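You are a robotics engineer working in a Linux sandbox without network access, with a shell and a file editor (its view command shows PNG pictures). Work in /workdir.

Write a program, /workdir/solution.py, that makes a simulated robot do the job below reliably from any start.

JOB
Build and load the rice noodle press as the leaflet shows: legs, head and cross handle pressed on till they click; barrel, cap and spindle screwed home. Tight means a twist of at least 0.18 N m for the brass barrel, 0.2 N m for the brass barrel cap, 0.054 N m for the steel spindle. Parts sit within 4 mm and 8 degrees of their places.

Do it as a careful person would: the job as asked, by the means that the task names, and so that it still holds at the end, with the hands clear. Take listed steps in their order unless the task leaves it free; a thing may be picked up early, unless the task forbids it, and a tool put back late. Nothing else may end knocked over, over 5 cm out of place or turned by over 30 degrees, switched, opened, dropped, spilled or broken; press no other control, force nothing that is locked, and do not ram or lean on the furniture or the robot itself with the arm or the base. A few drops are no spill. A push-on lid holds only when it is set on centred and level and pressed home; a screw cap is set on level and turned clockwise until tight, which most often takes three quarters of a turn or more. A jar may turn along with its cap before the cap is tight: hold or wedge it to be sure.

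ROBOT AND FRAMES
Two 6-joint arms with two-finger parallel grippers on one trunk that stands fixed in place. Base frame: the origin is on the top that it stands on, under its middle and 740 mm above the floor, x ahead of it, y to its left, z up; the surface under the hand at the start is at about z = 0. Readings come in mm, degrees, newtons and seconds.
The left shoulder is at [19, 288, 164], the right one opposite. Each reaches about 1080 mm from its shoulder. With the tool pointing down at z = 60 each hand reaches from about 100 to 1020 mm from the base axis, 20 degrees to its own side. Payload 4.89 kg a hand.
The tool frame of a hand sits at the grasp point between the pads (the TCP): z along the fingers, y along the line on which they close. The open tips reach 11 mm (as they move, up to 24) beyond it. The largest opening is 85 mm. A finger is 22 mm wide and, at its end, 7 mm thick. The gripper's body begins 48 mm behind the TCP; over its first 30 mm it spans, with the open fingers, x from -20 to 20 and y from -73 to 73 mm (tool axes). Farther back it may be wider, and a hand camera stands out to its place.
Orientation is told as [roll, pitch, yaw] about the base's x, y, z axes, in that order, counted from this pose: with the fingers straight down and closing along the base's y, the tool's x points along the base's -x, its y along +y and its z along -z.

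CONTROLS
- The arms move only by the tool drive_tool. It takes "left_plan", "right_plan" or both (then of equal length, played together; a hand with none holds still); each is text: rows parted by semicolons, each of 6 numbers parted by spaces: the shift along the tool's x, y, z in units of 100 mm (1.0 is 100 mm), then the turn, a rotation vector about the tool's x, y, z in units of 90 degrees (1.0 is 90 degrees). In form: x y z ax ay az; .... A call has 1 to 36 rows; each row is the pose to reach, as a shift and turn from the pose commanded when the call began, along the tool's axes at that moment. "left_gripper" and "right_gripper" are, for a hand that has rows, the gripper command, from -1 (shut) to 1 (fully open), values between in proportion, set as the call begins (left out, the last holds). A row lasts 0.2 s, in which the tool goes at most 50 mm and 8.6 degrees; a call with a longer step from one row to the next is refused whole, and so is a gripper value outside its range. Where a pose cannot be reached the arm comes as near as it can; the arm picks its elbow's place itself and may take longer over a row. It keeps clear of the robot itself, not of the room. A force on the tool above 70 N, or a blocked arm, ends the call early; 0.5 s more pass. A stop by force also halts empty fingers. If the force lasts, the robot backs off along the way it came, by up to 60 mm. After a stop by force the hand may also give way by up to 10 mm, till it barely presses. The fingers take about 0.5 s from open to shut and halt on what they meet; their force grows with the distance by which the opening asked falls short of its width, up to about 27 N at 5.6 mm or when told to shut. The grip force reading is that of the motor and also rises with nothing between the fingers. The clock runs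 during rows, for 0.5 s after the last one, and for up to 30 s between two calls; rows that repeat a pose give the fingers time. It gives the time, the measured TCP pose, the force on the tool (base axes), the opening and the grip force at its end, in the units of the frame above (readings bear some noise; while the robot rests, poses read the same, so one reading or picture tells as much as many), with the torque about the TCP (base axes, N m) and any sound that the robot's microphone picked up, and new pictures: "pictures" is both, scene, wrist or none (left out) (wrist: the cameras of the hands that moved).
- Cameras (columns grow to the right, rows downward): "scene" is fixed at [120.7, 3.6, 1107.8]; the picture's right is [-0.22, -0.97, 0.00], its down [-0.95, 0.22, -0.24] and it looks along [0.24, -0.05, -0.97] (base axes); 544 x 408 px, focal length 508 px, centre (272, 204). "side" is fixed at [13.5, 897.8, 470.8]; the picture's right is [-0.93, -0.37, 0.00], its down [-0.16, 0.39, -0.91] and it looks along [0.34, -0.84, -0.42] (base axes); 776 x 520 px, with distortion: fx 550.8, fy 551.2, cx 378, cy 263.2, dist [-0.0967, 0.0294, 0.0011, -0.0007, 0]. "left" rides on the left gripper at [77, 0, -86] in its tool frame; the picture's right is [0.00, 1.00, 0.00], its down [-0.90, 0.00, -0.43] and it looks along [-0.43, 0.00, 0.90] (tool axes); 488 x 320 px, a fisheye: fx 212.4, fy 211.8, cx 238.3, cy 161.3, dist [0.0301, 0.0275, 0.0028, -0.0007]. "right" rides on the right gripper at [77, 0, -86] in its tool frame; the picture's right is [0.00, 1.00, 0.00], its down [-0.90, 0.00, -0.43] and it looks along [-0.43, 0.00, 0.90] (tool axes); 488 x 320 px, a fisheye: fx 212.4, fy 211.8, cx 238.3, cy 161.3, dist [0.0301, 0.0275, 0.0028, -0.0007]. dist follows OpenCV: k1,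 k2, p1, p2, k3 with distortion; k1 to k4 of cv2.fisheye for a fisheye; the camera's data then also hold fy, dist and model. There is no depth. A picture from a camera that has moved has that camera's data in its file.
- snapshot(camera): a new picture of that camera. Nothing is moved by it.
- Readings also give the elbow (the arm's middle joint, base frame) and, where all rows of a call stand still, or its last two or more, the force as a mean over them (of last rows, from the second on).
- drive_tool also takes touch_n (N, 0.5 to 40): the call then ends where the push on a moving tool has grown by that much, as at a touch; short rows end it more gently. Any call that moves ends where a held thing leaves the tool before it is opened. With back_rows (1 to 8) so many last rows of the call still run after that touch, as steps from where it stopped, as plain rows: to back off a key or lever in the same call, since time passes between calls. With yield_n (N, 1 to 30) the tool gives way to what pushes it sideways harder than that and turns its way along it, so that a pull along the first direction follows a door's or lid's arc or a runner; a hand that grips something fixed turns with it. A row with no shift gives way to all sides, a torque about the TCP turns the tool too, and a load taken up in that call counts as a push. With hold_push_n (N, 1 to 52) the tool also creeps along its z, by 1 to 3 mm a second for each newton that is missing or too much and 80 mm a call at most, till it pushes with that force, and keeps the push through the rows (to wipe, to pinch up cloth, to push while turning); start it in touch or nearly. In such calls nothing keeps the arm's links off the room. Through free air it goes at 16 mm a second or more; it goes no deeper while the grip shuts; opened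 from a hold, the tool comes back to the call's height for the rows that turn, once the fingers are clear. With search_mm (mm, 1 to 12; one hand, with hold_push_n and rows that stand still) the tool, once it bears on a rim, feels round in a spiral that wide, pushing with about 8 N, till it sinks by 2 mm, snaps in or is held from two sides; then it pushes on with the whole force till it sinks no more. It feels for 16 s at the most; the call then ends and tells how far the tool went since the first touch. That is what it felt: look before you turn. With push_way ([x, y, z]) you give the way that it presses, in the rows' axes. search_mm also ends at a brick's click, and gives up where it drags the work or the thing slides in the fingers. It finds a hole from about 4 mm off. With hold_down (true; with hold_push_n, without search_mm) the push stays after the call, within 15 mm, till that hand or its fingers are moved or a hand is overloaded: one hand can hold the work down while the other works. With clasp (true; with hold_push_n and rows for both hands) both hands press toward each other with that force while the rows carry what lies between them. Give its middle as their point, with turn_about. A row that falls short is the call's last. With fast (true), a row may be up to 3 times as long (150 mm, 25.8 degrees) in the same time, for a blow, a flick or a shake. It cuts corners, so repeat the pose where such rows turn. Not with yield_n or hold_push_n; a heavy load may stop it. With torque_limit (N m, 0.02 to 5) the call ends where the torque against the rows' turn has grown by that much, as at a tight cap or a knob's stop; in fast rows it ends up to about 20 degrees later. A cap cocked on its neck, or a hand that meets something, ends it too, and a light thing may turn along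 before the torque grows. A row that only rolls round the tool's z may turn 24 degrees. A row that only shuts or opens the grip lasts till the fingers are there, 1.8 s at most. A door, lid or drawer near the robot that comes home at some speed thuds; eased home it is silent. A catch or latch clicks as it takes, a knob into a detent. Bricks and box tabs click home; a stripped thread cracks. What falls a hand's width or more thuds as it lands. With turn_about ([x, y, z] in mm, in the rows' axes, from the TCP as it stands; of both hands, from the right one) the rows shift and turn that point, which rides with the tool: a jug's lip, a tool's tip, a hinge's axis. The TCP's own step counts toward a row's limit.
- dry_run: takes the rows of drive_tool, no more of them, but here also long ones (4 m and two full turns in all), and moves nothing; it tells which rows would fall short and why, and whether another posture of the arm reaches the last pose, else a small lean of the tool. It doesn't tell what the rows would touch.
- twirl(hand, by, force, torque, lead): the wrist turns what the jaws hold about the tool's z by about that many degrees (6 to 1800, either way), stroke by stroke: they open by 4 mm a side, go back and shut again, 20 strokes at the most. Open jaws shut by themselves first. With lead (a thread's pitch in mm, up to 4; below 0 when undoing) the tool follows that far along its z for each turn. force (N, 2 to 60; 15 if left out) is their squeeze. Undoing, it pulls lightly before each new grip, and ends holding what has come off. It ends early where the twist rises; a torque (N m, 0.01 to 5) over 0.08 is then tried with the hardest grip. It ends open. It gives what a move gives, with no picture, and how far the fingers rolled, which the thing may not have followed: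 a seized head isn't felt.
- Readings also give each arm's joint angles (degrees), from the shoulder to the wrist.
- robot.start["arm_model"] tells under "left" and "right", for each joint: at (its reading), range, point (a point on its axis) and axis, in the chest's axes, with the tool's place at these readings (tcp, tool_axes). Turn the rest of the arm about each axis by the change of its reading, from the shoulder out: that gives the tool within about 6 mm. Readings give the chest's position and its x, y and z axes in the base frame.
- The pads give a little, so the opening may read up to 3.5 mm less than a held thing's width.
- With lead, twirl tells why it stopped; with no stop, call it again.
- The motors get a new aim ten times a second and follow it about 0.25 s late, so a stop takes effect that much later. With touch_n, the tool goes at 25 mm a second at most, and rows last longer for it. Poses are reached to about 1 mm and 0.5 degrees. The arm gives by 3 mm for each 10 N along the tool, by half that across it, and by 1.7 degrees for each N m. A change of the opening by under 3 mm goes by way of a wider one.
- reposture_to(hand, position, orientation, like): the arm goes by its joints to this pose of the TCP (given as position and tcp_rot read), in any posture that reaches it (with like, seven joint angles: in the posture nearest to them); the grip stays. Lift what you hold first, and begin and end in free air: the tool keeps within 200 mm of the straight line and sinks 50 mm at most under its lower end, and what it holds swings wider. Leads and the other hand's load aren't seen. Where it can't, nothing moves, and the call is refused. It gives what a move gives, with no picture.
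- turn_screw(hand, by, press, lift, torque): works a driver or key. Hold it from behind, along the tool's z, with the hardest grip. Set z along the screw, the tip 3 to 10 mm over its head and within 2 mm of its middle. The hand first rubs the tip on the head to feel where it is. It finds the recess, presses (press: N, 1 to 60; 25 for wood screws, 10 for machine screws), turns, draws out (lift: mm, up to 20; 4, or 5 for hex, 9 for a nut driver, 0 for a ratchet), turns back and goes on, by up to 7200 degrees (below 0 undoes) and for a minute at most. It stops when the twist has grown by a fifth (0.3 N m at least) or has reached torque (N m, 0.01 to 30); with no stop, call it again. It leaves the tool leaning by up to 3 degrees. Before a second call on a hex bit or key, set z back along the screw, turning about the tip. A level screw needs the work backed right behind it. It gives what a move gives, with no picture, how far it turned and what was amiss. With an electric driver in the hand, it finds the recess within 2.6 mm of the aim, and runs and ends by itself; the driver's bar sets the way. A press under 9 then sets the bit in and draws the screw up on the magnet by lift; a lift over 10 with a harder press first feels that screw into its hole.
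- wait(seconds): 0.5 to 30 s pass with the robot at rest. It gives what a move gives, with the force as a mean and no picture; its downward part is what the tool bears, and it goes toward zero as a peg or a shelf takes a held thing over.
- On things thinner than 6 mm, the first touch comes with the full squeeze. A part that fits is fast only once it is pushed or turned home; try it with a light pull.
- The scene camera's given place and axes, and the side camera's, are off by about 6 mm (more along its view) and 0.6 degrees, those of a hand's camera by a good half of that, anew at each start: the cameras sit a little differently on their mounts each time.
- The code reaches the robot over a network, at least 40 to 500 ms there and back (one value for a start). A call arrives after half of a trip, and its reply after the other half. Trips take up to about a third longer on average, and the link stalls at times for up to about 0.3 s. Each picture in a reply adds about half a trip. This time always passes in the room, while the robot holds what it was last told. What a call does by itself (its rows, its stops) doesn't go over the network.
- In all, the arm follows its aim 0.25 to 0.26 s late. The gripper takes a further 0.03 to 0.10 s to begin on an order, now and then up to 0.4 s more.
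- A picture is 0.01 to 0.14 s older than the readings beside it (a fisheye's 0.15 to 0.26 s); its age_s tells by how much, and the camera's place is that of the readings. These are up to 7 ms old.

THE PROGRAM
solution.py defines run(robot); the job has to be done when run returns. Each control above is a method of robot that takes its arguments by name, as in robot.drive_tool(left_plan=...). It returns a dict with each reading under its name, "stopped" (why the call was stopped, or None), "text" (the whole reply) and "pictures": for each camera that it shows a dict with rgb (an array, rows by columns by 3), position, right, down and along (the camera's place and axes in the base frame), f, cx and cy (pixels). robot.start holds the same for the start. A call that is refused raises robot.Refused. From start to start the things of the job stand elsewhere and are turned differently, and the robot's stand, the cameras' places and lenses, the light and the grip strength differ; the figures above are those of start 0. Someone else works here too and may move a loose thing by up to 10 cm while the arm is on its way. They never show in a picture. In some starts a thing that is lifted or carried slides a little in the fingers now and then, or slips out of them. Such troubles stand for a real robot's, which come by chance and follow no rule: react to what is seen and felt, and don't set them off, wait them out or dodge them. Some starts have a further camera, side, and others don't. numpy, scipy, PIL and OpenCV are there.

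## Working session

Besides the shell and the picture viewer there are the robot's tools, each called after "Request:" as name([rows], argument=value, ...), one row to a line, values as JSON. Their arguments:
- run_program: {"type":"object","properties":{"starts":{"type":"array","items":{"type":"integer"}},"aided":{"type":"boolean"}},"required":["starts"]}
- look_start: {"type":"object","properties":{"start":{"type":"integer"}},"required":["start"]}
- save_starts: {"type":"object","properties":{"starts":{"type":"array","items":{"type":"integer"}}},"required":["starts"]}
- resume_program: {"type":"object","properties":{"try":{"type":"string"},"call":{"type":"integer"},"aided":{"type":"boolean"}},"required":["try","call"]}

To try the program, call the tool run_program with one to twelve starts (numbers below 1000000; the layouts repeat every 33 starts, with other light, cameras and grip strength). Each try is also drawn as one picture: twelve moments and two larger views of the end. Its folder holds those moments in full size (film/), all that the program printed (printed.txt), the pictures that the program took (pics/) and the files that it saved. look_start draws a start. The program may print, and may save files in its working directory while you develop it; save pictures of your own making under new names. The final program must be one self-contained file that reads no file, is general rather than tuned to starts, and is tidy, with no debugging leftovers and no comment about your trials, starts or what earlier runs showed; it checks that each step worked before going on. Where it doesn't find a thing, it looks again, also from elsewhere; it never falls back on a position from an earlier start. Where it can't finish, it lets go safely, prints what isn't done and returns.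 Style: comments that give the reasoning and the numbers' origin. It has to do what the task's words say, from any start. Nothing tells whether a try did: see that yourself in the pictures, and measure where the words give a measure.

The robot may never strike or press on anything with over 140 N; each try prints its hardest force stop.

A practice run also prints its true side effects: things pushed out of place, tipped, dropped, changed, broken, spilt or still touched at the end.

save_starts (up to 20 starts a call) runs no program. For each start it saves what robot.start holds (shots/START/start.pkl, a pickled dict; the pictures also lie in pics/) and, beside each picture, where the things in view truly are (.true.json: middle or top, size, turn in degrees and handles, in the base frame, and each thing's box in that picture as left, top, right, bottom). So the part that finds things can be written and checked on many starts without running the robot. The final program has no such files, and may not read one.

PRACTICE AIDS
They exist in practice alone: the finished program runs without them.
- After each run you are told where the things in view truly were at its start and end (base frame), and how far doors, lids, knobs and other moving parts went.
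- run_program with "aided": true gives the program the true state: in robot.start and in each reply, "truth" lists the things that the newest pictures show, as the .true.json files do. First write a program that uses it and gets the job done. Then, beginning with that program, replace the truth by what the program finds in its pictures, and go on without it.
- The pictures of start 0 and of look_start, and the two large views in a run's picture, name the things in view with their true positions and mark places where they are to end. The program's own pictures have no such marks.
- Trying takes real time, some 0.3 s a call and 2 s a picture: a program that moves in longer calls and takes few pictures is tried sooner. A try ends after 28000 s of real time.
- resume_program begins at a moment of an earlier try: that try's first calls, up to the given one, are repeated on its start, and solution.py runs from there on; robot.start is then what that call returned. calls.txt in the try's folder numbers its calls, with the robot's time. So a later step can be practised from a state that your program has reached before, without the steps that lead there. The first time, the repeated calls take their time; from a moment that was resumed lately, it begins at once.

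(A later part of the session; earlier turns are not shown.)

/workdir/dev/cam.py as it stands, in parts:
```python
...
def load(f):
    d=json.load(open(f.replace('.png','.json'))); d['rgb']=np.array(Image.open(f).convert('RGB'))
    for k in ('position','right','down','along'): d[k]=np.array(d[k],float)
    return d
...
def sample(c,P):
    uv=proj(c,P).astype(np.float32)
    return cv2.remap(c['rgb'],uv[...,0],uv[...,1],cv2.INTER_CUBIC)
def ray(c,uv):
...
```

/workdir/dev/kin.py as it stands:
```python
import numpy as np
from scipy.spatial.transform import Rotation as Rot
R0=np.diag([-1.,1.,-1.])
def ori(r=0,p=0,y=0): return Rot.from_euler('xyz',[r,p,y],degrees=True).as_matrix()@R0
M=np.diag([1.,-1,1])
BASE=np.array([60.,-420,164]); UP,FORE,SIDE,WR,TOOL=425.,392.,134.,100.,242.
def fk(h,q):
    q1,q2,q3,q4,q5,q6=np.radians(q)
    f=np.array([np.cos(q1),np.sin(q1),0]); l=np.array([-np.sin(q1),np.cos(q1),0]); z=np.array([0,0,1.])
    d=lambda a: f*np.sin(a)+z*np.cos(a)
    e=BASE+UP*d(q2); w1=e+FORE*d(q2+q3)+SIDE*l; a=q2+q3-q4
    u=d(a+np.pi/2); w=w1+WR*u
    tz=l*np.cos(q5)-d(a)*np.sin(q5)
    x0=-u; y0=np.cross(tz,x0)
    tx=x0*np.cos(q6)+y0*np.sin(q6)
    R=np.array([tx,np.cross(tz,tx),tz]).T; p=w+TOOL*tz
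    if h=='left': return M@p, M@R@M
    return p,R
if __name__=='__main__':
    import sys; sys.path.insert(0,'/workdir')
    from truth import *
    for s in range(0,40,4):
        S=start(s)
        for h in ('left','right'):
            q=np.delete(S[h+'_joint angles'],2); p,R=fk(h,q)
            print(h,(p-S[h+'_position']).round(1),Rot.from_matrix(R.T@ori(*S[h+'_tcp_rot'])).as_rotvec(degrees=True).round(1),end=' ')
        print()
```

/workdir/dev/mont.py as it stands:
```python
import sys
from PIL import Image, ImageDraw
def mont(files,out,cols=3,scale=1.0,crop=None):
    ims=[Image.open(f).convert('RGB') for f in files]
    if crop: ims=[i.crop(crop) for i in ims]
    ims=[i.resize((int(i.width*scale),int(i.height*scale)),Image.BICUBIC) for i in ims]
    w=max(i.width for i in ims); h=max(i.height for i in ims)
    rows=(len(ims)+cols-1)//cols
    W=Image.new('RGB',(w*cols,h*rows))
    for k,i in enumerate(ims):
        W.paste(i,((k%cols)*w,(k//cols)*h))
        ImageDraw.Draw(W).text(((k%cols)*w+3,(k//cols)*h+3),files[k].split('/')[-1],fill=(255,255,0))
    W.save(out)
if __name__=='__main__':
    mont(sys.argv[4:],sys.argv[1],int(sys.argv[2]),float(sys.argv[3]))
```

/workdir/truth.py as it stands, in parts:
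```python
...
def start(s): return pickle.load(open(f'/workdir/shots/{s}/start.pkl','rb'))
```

Request:
run_program(starts=[0])

```text
start 0: the program ran to its end; ended at 54 s after 42 calls; force stops 0; side effects: none; picture: runs/007_start0/film.png
truly, at the start (base frame, mm): noodle press base middle [320.0, 9.0, 11.0], turned -93.0 degrees; noodle dish middle [230.0, 188.0, 21.0], turned -143.0 degrees; pierced brass disc middle [238.0, -150.0, 23.0], turned -90.0 degrees; rice dough roll middle [428.0, -364.0, 29.0], turned -73.0 degrees; wooden piston middle [168.0, -163.0, 13.0], turned 173.0 degrees; steel leg middle [413.0, 332.0, 50.0], turned -89.0 degrees; steel leg middle [414.0, 262.0, 50.0], turned -89.0 degrees; steel leg middle [414.0, 192.0, 50.0], turned -89.0 degrees; three-armed press head middle [270.0, 386.0, 24.0], turned -118.0 degrees; brass barrel middle [422.0, -219.0, 46.0], turned 165.0 degrees; brass barrel cap middle [246.0, -234.0, 23.0], turned -135.0 degrees; steel spindle middle [393.0, -126.0, 44.0], turned 117.0 degrees; cross handle middle [323.0, -295.0, 27.0], turned -90.0 degrees; noodle press leaflet middle [601.0, 89.0, 133.0], turned -92.0 degrees; press barrel board middle [328.0, -240.0, 17.0], turned -90.0 degrees; press frame board middle [323.0, 282.0, 12.0], turned -89.0 degrees
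truly, at the end (base frame, mm): noodle press base middle [320.0, 9.0, 11.0], turned -93.0 degrees; noodle dish middle [230.0, 188.0, 21.0], turned -143.0 degrees; pierced brass disc middle [238.0, -150.0, 23.0], turned -90.0 degrees; rice dough roll middle [428.0, -364.0, 29.0], turned -73.0 degrees; wooden piston middle [168.0, -163.0, 13.0], turned 173.0 degrees; steel leg middle [413.0, 332.0, 50.0], turned -89.0 degrees; steel leg middle [414.0, 262.0, 50.0], turned -89.0 degrees; steel leg middle [414.0, 192.0, 50.0], turned -89.0 degrees; three-armed press head middle [270.0, 386.0, 24.0], turned -118.0 degrees; brass barrel middle [422.0, -219.0, 46.0], turned 165.0 degrees; brass barrel cap middle [246.0, -234.0, 23.0], turned -135.0 degrees; steel spindle middle [393.0, -126.0, 44.0], turned 117.0 degrees; cross handle middle [323.0, -295.0, 27.0], turned -90.0 degrees; press barrel board middle [328.0, -240.0, 17.0], turned -90.0 degrees; noodle press leaflet middle [601.0, 89.0, 133.0], turned -92.0 degrees; press frame board middle [323.0, 282.0, 12.0], turned -89.0 degrees
 0.3] [-0.2 -0.1  0.1] [37.6, -0.8, 0.0, 120.9, 120.1, 90.2, 37.5]
x+ [-0.2 -0.1  0.2] [-0.2 -0.1  0.1] [37.6, -0.8, 0.0, 120.9, 120.1, 90.2, 37.5]
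x- [ 0.1 -0.2  0.3] [-0.2 -0.1  0.1] [37.6, -0.8, 0.0, 120.9, 120.1, 90.2, 37.5]
x- [ 0.4 -0.2  0.3] [-0.2 -0.1  0.1] [37.6, -0.8, 0.0, 120.9, 120.1, 90.2, 37.5]
x- [-0.4  0.1  0.2] [-0.2 -0.1  0.1] [37.7, -0.8, 0.0, 120.9, 120.1, 90.2, 37.6]
x- [0.  0.1 0.2] [-0.2 -0.1  0.1] [37.7, -0.8, 0.0, 120.9, 120.1, 90.2, 37.6]
x- [-0.7  0.3  1.1] [-0.2 -0.1  0.1] [37.8, -0.9, 0.0, 120.9, 119.9, 90.2, 37.7]
x- [-0.4  0.3  1. ] [-0.2 -0.1  0.1] [37.8, -0.9, 0.0, 120.9, 119.9, 90.2, 37.7]
x- [-0.2  0.3  0. ] [-0.2 -0.1  0.1] [37.8, -0.8, 0.0, 121.0, 120.1, 90.2, 37.7]
x- [0.1 0.3 0.1] [-0.2 -0.1  0.1] [37.8, -0.9, 0.0, 121.0, 120.1, 90.2, 37.7]
up [-0.7 -1.1  0. ] [-0.1 -0.1  0.1] [37.7, -3.2, 0.0, 118.4, 115.1, 90.2, 37.6]
down slow [ 0.6 -0.1  0.1] [-0.2 -0.1  0.1] [37.7, -0.9, 0.0, 121.0, 120.1, 90.2, 37.6]
up [-0.6  0.9  0.2] [-0.2 -0.1  0.1] [37.9, -3.0, 0.0, 118.1, 115.1, 90.2, 37.8]
down slow [ 0.8 -1.  -0.3] [-0.2 -0.1  0.1] [37.6, -0.9, 0.0, 121.0, 120.1, 90.2, 37.5]
up [-2.  -1.1  1. ] [-0.1 -0.1  0.1] [37.8, -3.5, 0.0, 118.4, 114.9, 90.2, 37.7]
down slow [-0.9 -1.  -0.3] [-0.2 -0.   0.1] [37.7, -1.0, 0.0, 121.2, 120.1, 90.2, 37.6]
far [ 4.2 -0.7  0.4] [-0.   0.1  0.1] [19.3, -0.8, 0.0, 120.9, 120.0, 89.9, 19.2]
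back [2.2 2.5 0.2] [0. 0. 0.] [37.7, -0.5, 0.0, 120.6, 120.1, 90.0, 37.7]
far [ 1.4  1.4 -0.4] [0.2 0.1 0.1] [19.5, -1.0, 0.0, 121.2, 120.2, 89.8, 19.5]
back [ 0.4  0.8 -1.1] [-0.1 -0.1 -0. ] [37.8, -0.7, 0.0, 121.1, 120.3, 90.2, 37.8]
far slow [ 0.9 -0.3  1.1] [0.2 0.1 0.1] [19.4, -1.3, 0.0, 121.2, 119.9, 89.8, 19.3]
back slow [ 0.5 -0.1 -0.4] [0. 0. 0.] [37.6, -0.9, 0.0, 121.2, 120.2, 90.0, 37.6]
far slow [ 1.3  0.6 -0.2] [0.2 0.1 0.1] [19.5, -1.0, 0.0, 121.2, 120.1, 89.8, 19.4]
back slow [-0.1  0.3  0.3] [0. 0. 0.] [37.7, -0.9, 0.0, 121.1, 120.2, 90.0, 37.7]
yaw [0.2 0.  0.3] [0.1 0.  0.1] [37.6, -1.0, 0.0, 121.1, 120.1, 89.9, 22.5]
yaw [ 0.  -1.   1.1] [ 0.2  0.1 -0. ] [37.5, -1.2, 0.0, 121.2, 120.0, 89.8, 7.5]
yaw [0.2 0.1 1. ] [0.1 0.1 0.1] [37.6, -1.0, 0.0, 121.0, 120.0, 89.8, -7.5]
yaw [0.2 0.  1. ] [0.1 0.2 0.1] [37.5, -1.0, 0.0, 121.0, 119.9, 89.8, -22.5]
yaw [-0.5 -0.4  0.8] [ 0.1  0.2 -0.1] [37.6, -1.1, 0.0, 121.1, 119.9, 89.8, -37.3]
yaw [-0.6 -1.5  0.6] [0.1 0.2 0. ] [37.5, -1.2, 0.0, 121.2, 119.9, 89.8, -52.6]
yaw [-0.3 -0.2  0. ] [0.  0.2 0.1] [37.6, -0.9, 0.0, 121.1, 119.9, 89.8, -67.5]
```

```bash
cd /workdir; head -22 $(ls -d runs/* | tail -1)/printed.txt
```

```text
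go [0.7 3.  0.1] [-0.3 -0.1  0.1] [38.1, -0.5, 0.0, 120.6, 120.0, 90.3, 38.0]
same [1.2 2.7 0.1] [-0.2 -0.1  0.1] [38.0, -0.5, 0.0, 120.6, 120.1, 90.2, 37.9]
same [1.2 2.7 0.1] [-0.2 -0.1  0.1] [38.0, -0.5, 0.0, 120.6, 120.1, 90.2, 37.9]
same [1.2 2.7 0.1] [-0.2 -0.1  0.1] [38.0, -0.5, 0.0, 120.6, 120.1, 90.2, 37.9]
same [1.2 2.7 0.1] [-0.2 -0.1  0.1] [38.0, -0.5, 0.0, 120.6, 120.1, 90.2, 37.9]
x+ [0.6 1.8 0.3] [-0.2 -0.1  0.1] [37.9, -0.7, 0.0, 120.8, 120.1, 90.2, 37.8]
x+ [-0.9  2.   0.2] [-0.2 -0.1  0.1] [38.0, -0.7, 0.0, 120.8, 120.1, 90.2, 37.9]
x+ [-1.1  2.   0.2] [-0.2 -0.1  0.1] [38.0, -0.7, 0.0, 120.8, 120.1, 90.2, 37.9]
x+ [-1.4  2.   0.2] [-0.2 -0.1  0.1] [38.0, -0.7, 0.0, 120.8, 120.1, 90.2, 37.9]
x+ [0.  1.  0.1] [-0.2 -0.1  0.1] [37.8, -0.7, 0.0, 120.8, 120.1, 90.2, 37.7]
x+ [-0.4  1.   0.1] [-0.2 -0.1  0.1] [37.8, -0.7, 0.0, 120.8, 120.1, 90.2, 37.7]
x+ [ 0.1 -0.2  0.3] [-0.2 -0.1  0.1] [37.6, -0.8, 0.0, 120.9, 120.1, 90.2, 37.5]
x+ [-0.2 -0.1  0.2] [-0.2 -0.1  0.1] [37.6, -0.8, 0.0, 120.9, 120.1, 90.2, 37.5]
x- [ 0.1 -0.2  0.3] [-0.2 -0.1  0.1] [37.6, -0.8, 0.0, 120.9, 120.1, 90.2, 37.5]
x- [ 0.4 -0.2  0.3] [-0.2 -0.1  0.1] [37.6, -0.8, 0.0, 120.9, 120.1, 90.2, 37.5]
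x- [-0.4  0.1  0.2] [-0.2 -0.1  0.1] [37.7, -0.8, 0.0, 120.9, 120.1, 90.2, 37.6]
x- [0.  0.1 0.2] [-0.2 -0.1  0.1] [37.7, -0.8, 0.0, 120.9, 120.1, 90.2, 37.6]
x- [-0.7  0.3  1.1] [-0.2 -0.1  0.1] [37.8, -0.9, 0.0, 120.9, 119.9, 90.2, 37.7]
x- [-0.4  0.3  1. ] [-0.2 -0.1  0.1] [37.8, -0.9, 0.0, 120.9, 119.9, 90.2, 37.7]
x- [-0.2  0.3  0. ] [-0.2 -0.1  0.1] [37.8, -0.8, 0.0, 121.0, 120.1, 90.2, 37.7]
x- [0.1 0.3 0.1] [-0.2 -0.1  0.1] [37.8, -0.9, 0.0, 121.0, 120.1, 90.2, 37.7]
up [-0.7 -1.1  0. ] [-0.1 -0.1  0.1] [37.7, -3.2, 0.0, 118.4, 115.1, 90.2, 37.6]
```

```bash
cd /workdir; cat dev/kin.py | sed '/^if __name__/,$d' > solution.py; cat >> solution.py <<'E'
import pickle
def pose(r,h): return np.array(r[h+'_position']),ori(*r[h+'_tcp_rot'])
def rows(p0,Rc,L):
    return ';'.join(' '.join('%.5f'%v for v in np.r_[Rc.T@(np.array(p)-p0)/100,Rot.from_matrix(Rc.T@R).as_rotvec(degrees=True)/90]) for p,R in L)
def run(robot):
    r=robot.start; out=[]
    rng=np.random.default_rng(0)
    p0,Rc=pose(r,'right')
    for k in range(260):
        az=np.radians(rng.uniform(-10,85)); z=rng.uniform(15,260)
        d=np.array([np.cos(az),np.sin(az),0])
        tilt=rng.uniform(0,45) if k%3 else 0
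        ta=rng.uniform(0,2*np.pi)
        R=Rot.from_rotvec(np.array([np.cos(ta),np.sin(ta),0])*tilt,degrees=True).as_matrix()@ori(0,0,rng.uniform(-130,160))
        a=np.array([60,-420,z])+d*380 + np.r_[R[:2,2],0]*242
        b=np.array([60,-420,z])+d*60 + np.r_[R[:2,2],0]*242
        if k>=200:
            a=np.array([330,-100,z])+ np.r_[R[:2,2],0]*242; b=np.array([rng.uniform(-20,40),rng.uniform(-60,60),z])
        res=robot.dry_run(right_plan=rows(p0,Rc,[(a,R),(b,R)]))
        out.append((a,b,R,res['text']))
    pickle.dump(out,open('probe.pkl','wb'))
E
```

```text
(no output)
```

Request:
run_program(starts=[0])

```text
start 0: the program ran to its end; ended at 55 s after 260 calls; force stops 0; side effects: none; picture: runs/008_start0/film.png
truly, at the start (base frame, mm): noodle press base middle [320.0, 9.0, 11.0], turned -93.0 degrees; noodle dish middle [230.0, 188.0, 21.0], turned -143.0 degrees; pierced brass disc middle [238.0, -150.0, 23.0], turned -90.0 degrees; rice dough roll middle [428.0, -364.0, 29.0], turned -73.0 degrees; wooden piston middle [168.0, -163.0, 13.0], turned 173.0 degrees; steel leg middle [413.0, 332.0, 50.0], turned -89.0 degrees; steel leg middle [414.0, 262.0, 50.0], turned -89.0 degrees; steel leg middle [414.0, 192.0, 50.0], turned -89.0 degrees; three-armed press head middle [270.0, 386.0, 24.0], turned -118.0 degrees; brass barrel middle [422.0, -219.0, 46.0], turned 165.0 degrees; brass barrel cap middle [246.0, -234.0, 23.0], turned -135.0 degrees; steel spindle middle [393.0, -126.0, 44.0], turned 117.0 degrees; cross handle middle [323.0, -295.0, 27.0], turned -90.0 degrees; noodle press leaflet middle [601.0, 89.0, 133.0], turned -92.0 degrees; press barrel board middle [328.0, -240.0, 17.0], turned -90.0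 degrees; press frame board middle [323.0, 282.0, 12.0], turned -89.0 degrees
truly, at the end (base frame, mm): noodle press base middle [320.0, 9.0, 11.0], turned -93.0 degrees; noodle dish middle [230.0, 188.0, 21.0], turned -143.0 degrees; pierced brass disc middle [238.0, -150.0, 23.0], turned -90.0 degrees; rice dough roll middle [428.0, -364.0, 29.0], turned -73.0 degrees; wooden piston middle [168.0, -163.0, 13.0], turned 173.0 degrees; steel leg middle [413.0, 332.0, 50.0], turned -89.0 degrees; steel leg middle [414.0, 262.0, 50.0], turned -89.0 degrees; steel leg middle [414.0, 192.0, 50.0], turned -89.0 degrees; three-armed press head middle [270.0, 386.0, 24.0], turned -118.0 degrees; brass barrel middle [422.0, -219.0, 46.0], turned 165.0 degrees; brass barrel cap middle [246.0, -234.0, 23.0], turned -135.0 degrees; steel spindle middle [393.0, -126.0, 44.0], turned 117.0 degrees; cross handle middle [323.0, -295.0, 27.0], turned -90.0 degrees; noodle press leaflet middle [601.0, 89.0, 133.0], turned -92.0 degrees; press barrel board middle [328.0, -240.0, 17.0], turned -90.0 degrees; press frame board middle [323.0, 282.0, 12.0], turned -89.0 degrees
```

```bash
cd /workdir; cat >> dev/kin.py <<'E'
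def ik(p,R,flip=False):
    tz=R[:,2]; w=p-TOOL*tz-BASE; r=np.hypot(w[0],w[1])
    if r<SIDE: return None
    q1=np.arctan2(w[1],w[0])-np.arcsin(SIDE/r)
    f=np.array([np.cos(q1),np.sin(q1),0]); l=np.array([-np.sin(q1),np.cos(q1),0]); z=np.array([0,0,1.])
    s=-1 if flip else 1
    q5=s*np.arccos(tz@l); a=np.arctan2(-s*tz@f,-s*tz[2])
    u=f*np.cos(a)-z*np.sin(a); v=w-WR*u; vx,vz=v@f,v[2]; d2=vx*vx+vz*vz
    c=(d2-UP**2-FORE**2)/(2*UP*FORE)
    if abs(c)>1: return None
    q3=np.arccos(c); q2=np.arctan2(vx,vz)-np.arctan2(FORE*np.sin(q3),UP+FORE*c)
    q4=q2+q3-a; q6=np.arctan2(R[:,0]@np.cross(tz,-u),R[:,0]@-u)
    q=np.degrees([q1,q2,q3,q4,q5,q6]); q[3]=(q[3]+76)%360-76
    return q
def caps(q):
    q1,q2,q3,q4,q5,q6=np.radians(q)
    f=np.array([np.cos(q1),np.sin(q1),0]); l=np.array([-np.sin(q1),np.cos(q1),0]); z=np.array([0,0,1.])
    d=lambda a: f*np.sin(a)+z*np.cos(a)
    e=BASE+UP*d(q2); w0=e+FORE*d(q2+q3); a=q2+q3-q4
    u=d(a+np.pi/2); w1=w0+SIDE*l; w=w1+WR*u
    p,R=fk('right',q); tx,ty,tz=R.T
    return dict(base=(BASE-164*z,BASE-100*z,70),sh=(BASE-100*z,BASE+20*z,60),u0=(BASE+38*l,BASE+158*l,60),u1=(BASE+138*l,BASE+138*l+400*d(q2),50),
     el=(e+27*l,e+147*l,55),fo=(e+7*l+10*d(q2+q3),w0+7*l,38),w1=(w0-6*l,w1,40),w2=(w1-10*u,w+10*u,40),w3=(w-20*tz,w+60*tz,40),
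     g=(w+80*tz,w+170*tz,40),cam=(p+77*tx-86*tz,p+77*tx-86*tz,20),fl=(p-50*tz+45*ty,p+45*ty,15),fr=(p-50*tz-45*ty,p-45*ty,15))
def dist(A,B):
    t=np.linspace(0,1,60)[:,None]; a=A[0]+(A[1]-A[0])*t; b=B[0]+(B[1]-B[0])*t
    return np.linalg.norm(a[:,None]-b[None],axis=-1).min()-A[2]-B[2]
E
python3 - <<'E'
import sys,pickle,re; sys.path.insert(0,'/workdir/dev')
from kin import *
from collections import Counter
D=pickle.load(open('/workdir/runs/008_start0/probe.pkl','rb'))
print(Counter(re.sub(r'[-\d.]+','#',t)[:90] for *_,t in D))
res=[]
for k,(a,b,R,t) in enumerate(D):
    m=re.search(r'short: row 2 \(row 2: (.*?); short by ([\d.]+) mm and ([\d.]+)',t)
    if not m: continue
    s=float(m[2]); p=b+(a-b)/np.linalg.norm(a-b)*s
    q=ik(p,R)
    if q is None: print('none',t[:100]); continue
    C=caps(q)
    ds=sorted((round(dist(C[i],C[j])),i,j) for i in ('base','sh','u0','u1') for j in ('fo','w1','w2','w3','g','cam','fl','fr') if (i,j)!=('u1','fo'))
    if k<200: res.append((ds[0][1:],ds[0][0],ds[1],m[1][:24],q.round().tolist(),m[3]))
res.sort()
from itertools import groupby
for g,L in groupby(res,lambda r:(r[0])):
    L=list(L); print(g,[(r[1],int(r[4][2]))+(() if r[3].startswith('the arm would') else (r[3],)) for r in L])
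E
```

```text
Counter({"right hand would fall short: row # (row #: the arm would meet the robot's body; short by #": 230, "right hand would fall short: row # (row #: the arm can't take that pose from this posture;": 13, 'right hand would fall short: row # (row #: joint # at its end (# is at the shoulder); shor': 6, 'right hand would fall short: row #, # (row #: joint # at its end (# is at the shoulder); s': 5, 'every row is in reach': 4, "right hand would fall short: row #, # (row #: the arm would meet the robot's body; short b": 2})
none right hand would fall short: row 2 (row 2: the arm can't take that pose from this posture; short by 
none right hand would fall short: row 2 (row 2: the arm can't take that pose from this posture; short by 
none right hand would fall short: row 2 (row 2: the arm can't take that pose from this posture; short by 
('base', 'fl') [(18, 149), (35, 157)]
('base', 'fr') [(16, 148)]
('sh', 'cam') [(33, 158), (38, 154)]
('sh', 'fl') [(9, 151), (21, 133), (33, 151)]
('sh', 'fr') [(21, 136)]
('sh', 'w1') [(34, 159), (34, 159), (34, 159), (34, 159), (35, 160), (35, 159), (35, 159), (36, 159), (36, 159), (36, 159), (37, 160), (37, 159), (37, 159), (37, 159), (38, 159), (38, 159), (38, 158), (38, 159), (38, 159), (39, 159), (39, 159), (39, 159), (39, 159), (39, 159), (41, 159), (41, 158), (41, 158), (42, 158), (42, 158), (43, 158), (61, 155), (73, 153)]
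('u0', 'cam') [(1, 153), (2, 149), (5, 148, "the arm can't take that "), (6, 142), (6, 154), (8, 148), (9, 158), (10, 149), (10, 150), (12, 149), (13, 149), (14, 148), (16, 146), (17, 149), (17, 151), (17, 155), (19, 155), (20, 152), (20, 153), (21, 152), (23, 151), (24, 152), (25, 146, "the arm can't take that "), (25, 155), (27, 155), (27, 157), (29, 158), (30, 158), (32, 159), (35, 158), (36, 155, "the arm can't take that "), (65, 153)]
('u0', 'fl') [(4, 141), (8, 140), (10, 133, "the arm can't take that "), (12, 136), (14, 142), (15, 141), (15, 135), (15, 141), (16, 136), (16, 143), (17, 147), (17, 141), (18, 133), (18, 137, "the arm can't take that "), (20, 137), (20, 137), (21, 131), (21, 135), (22, 135), (22, 142), (23, 135), (23, 137, "the arm can't take that "), (23, 129), (23, 139), (23, 137), (24, 143), (25, 144), (25, 139), (25, 138), (25, 138), (25, 142), (25, 141), (26, 140, "the arm can't take that "), (26, 140), (26, 143), (26, 146), (27, 141), (28, 145), (29, 138), (29, 145), (31, 146), (32, 144), (32, 145), (34, 145), (35, 152), (37, 147), (37, 149), (38, 147), (39, 155), (39, 132, 'joint 6 at its end (1 is'), (39, 147), (39, 150), (43, 154), (43, 152), (44, 155), (44, 154), (44, 155), (46, 151), (46, 153), (54, 142, 'joint 6 at its end (1 is')]
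('u0', 'fr') [(8, 132, "the arm can't take that "), (14, 134), (14, 136), (14, 136), (15, 144), (18, 135), (18, 139), (19, 135), (19, 141), (20, 138), (21, 143), (22, 144), (22, 139), (23, 135), (24, 145), (25, 140), (25, 148), (27, 142), (28, 139), (28, 144), (29, 138), (32, 146), (33, 145), (34, 154), (38, 157), (39, 146), (41, 154, "the arm can't take that "), (42, 154), (42, 148), (43, 157), (43, 152), (44, 157), (46, 150), (46, 155), (47, 151), (48, 152)]
('u0', 'g') [(15, 143), (25, 149), (44, 155)]
('u0', 'w2') [(39, 160), (39, 160), (40, 160), (41, 159), (41, 159), (41, 159), (42, 159), (43, 159), (43, 159), (44, 159)]
('u1', 'fl') [(2, 133, "the arm can't take that ")]
('u1', 'w2') [(37, 160), (38, 159), (38, 159), (39, 159), (39, 159), (41, 159), (43, 159)]
```

```bash
cd /workdir
python3 - <<'E'
import sys; sys.path.insert(0,'/workdir/dev'); sys.path.insert(0,'/workdir')
from cam import *; from truth import *
X,Y=np.meshgrid(np.arange(900,-200,-4.),np.arange(800,-900,-4.),indexing='ij')
ims=[]
for s in (9,11,13,19,22,26,27,32,7,15,3,14):
    c=load(f'/workdir/shots/{s}/pics/000_scene.png')
    im=sample(c,np.stack([X,Y,0*X],-1)).copy()
    for y in (-600,-700,-800): im[::4,int((800-y)/4)]=(255,0,0)
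    for x in (700,800): im[int((900-x)/4),::4]=(255,0,0)
    cv2.putText(im,str(s),(5,15),0,0.5,(255,255,0))
    ims.append(im)
Image.fromarray(np.vstack([np.hstack(ims[i:i+4]) for i in range(0,12,4)])).save('/tmp/m.png')
E
```

```text
(no output)
```

View /tmp/m.png

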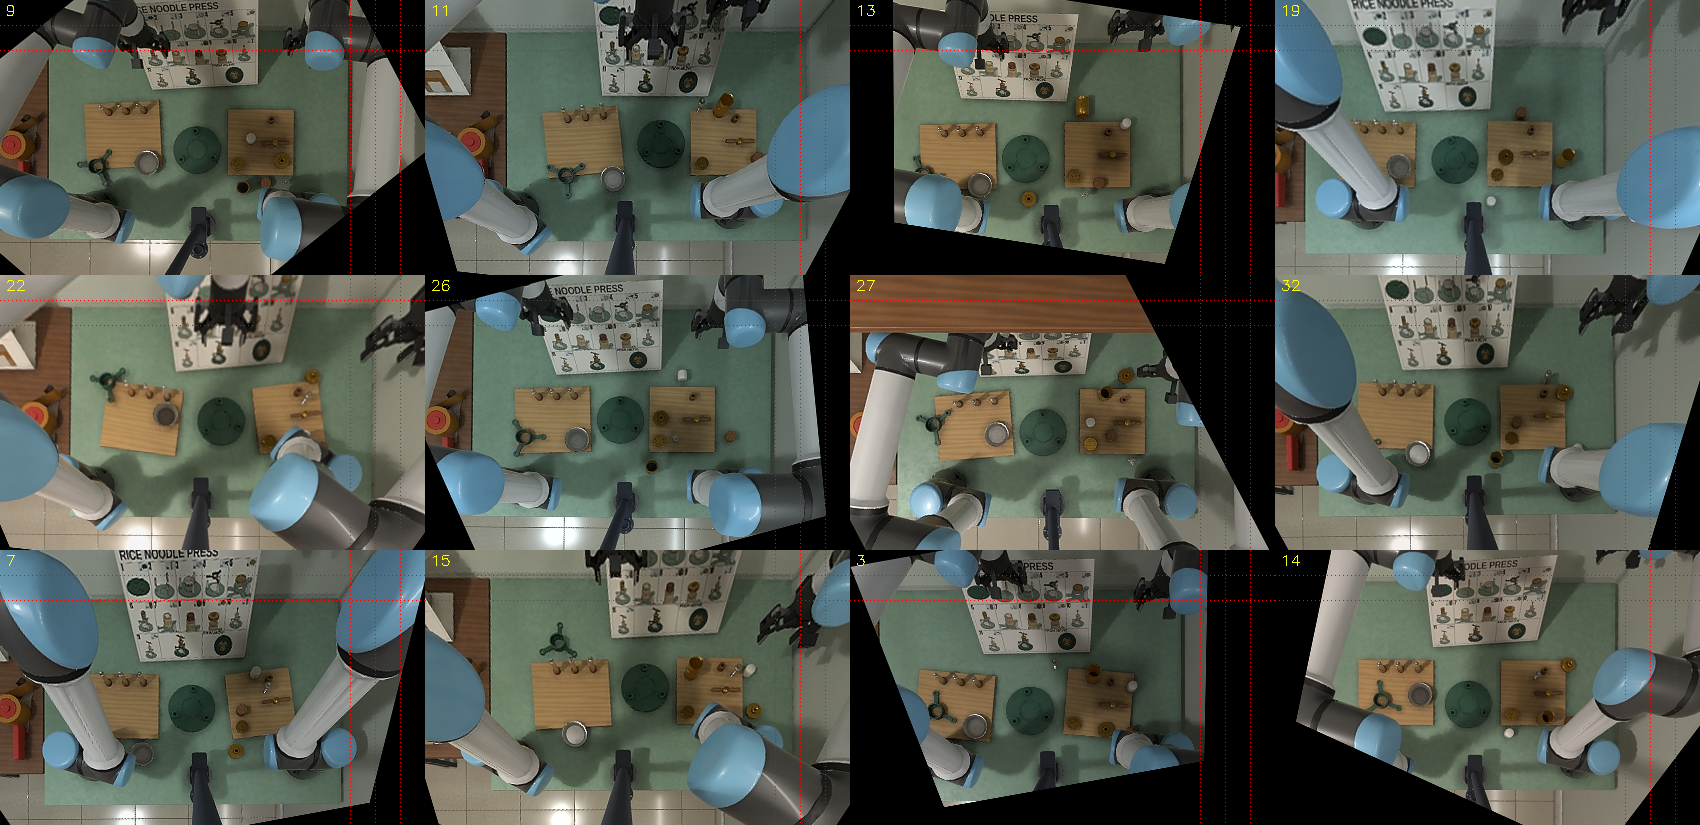

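```bash
cd /workdir; python3 - <<'E'
import sys; sys.path.insert(0,'/workdir/dev'); sys.path.insert(0,'/workdir')
from cam import *; from truth import *
# shelf edge pixels read from the montages (scale 1.1 scene / 0.8 side)
for s,cam,uv in ((9,'scene',(500/1.1,80/1.1)),(27,'scene',((480-0)/1.1,(1100-896)/1.1)),(19,'scene',(500/1.1,(460-448)/1.1)),(7,'side',((1550-1240)/.8,332/.8)),(15,'side',((765-620)/.8,(715-416)/.8)),(2,'side',((808-620)/.8,105/.8)),(11,'side',(208/.8,(447-416)/.8)),(32,'side',((1503-1240)/.8,(902-832)/.8))):
    c=load(f'/workdir/shots/{s}/pics/000_{cam}.png'); d=ray(c,uv)
    print(s,cam,c['position'],[ (z,(c['position']+d*(z-c['position'][2])/d[2]).round()[:2].tolist()) for z in (600,700,800)])
E
python3 dev/mont.py /tmp/m.png 3 1.1 shots/{8,13,18,24,20,26}/pics/000_right.png
```

```text
9 scene [  76.6 -179.9 1111.6] [(600, [533.0, -188.0]), (700, [444.0, -186.0]), (800, [355.0, -185.0])]
27 scene [ 302.8   16.1 1163.6] [(600, [509.0, 222.0]), (700, [473.0, 185.0]), (800, [436.0, 149.0])]
19 scene [-93.1   8.4 840.4] [(600, [627.0, -355.0]), (700, [328.0, -204.0]), (800, [28.0, -53.0])]
7 side [ 418.5  -24.  1184.7] [(600, [408.0, -12.0]), (700, [410.0, -14.0]), (800, [412.0, -16.0])]
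15 side [ 260.3  639.8 1214. ] [(600, [495.0, 411.0]), (700, [456.0, 448.0]), (800, [418.0, 486.0])]
2 side [438.4 823.4 829.2] [(600, [480.0, 409.0]), (700, [462.0, 590.0]), (800, [444.0, 771.0])]
11 side [491.1 972.3 814.6] [(600, [455.0, 70.0]), (700, [472.0, 490.0]), (800, [489.0, 911.0])]
32 side [530.6 784.9 775.4] [(600, [417.0, 373.0]), (700, [482.0, 608.0]), (800, [546.0, 843.0])]
```

View /tmp/m.png

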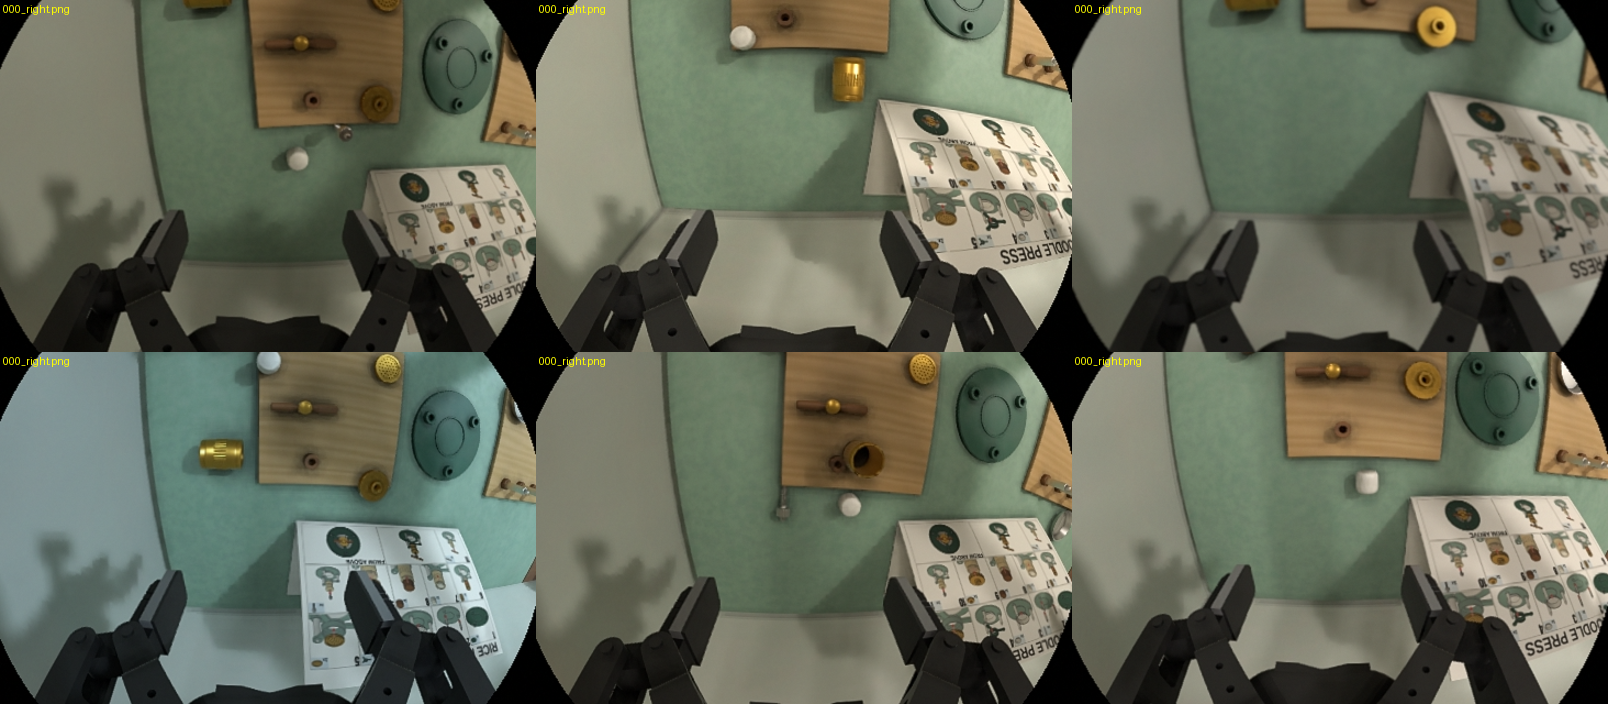

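```bash
cd /workdir; python3 - <<'E'
import sys; sys.path.insert(0,'/workdir/dev'); sys.path.insert(0,'/workdir')
from cam import *; from truth import *
ims=[]
for s,cam in ((11,'side'),(22,'side'),(29,'scene')):
    c=load(f'/workdir/shots/{s}/pics/000_{cam}.png')
    X,Z=np.meshgrid(np.arange(200,-300,-1.),np.arange(650,-50,-1.))
    im=sample(c,np.stack([X,0*X,Z],-1)).copy()
    im[:,0::100]=(255,0,0); im[50::100]=(255,0,0)
    ims.append(im)
# gripper silhouette from side cam, start 1 right hand & start 0
for s,cam,h in ((29,'scene','right'),):
    c=load(f'/workdir/shots/{s}/pics/000_{cam}.png'); p=start(s)[h+'_position']
    X,Z=np.meshgrid(np.arange(80,-170,-.5),np.arange(300,-50,-.5))
    im=sample(c,np.stack([X+p[0],0*X+p[1],Z+p[2]],-1)).copy()
    im[:,60::100]=(255,0,0); im[0::100]=(255,0,0); ims.append(im)
Image.fromarray((255*(np.hstack(ims)/255)**.7).astype('uint8')).save('/tmp/m.png')
E
```

```text
(no output)
```

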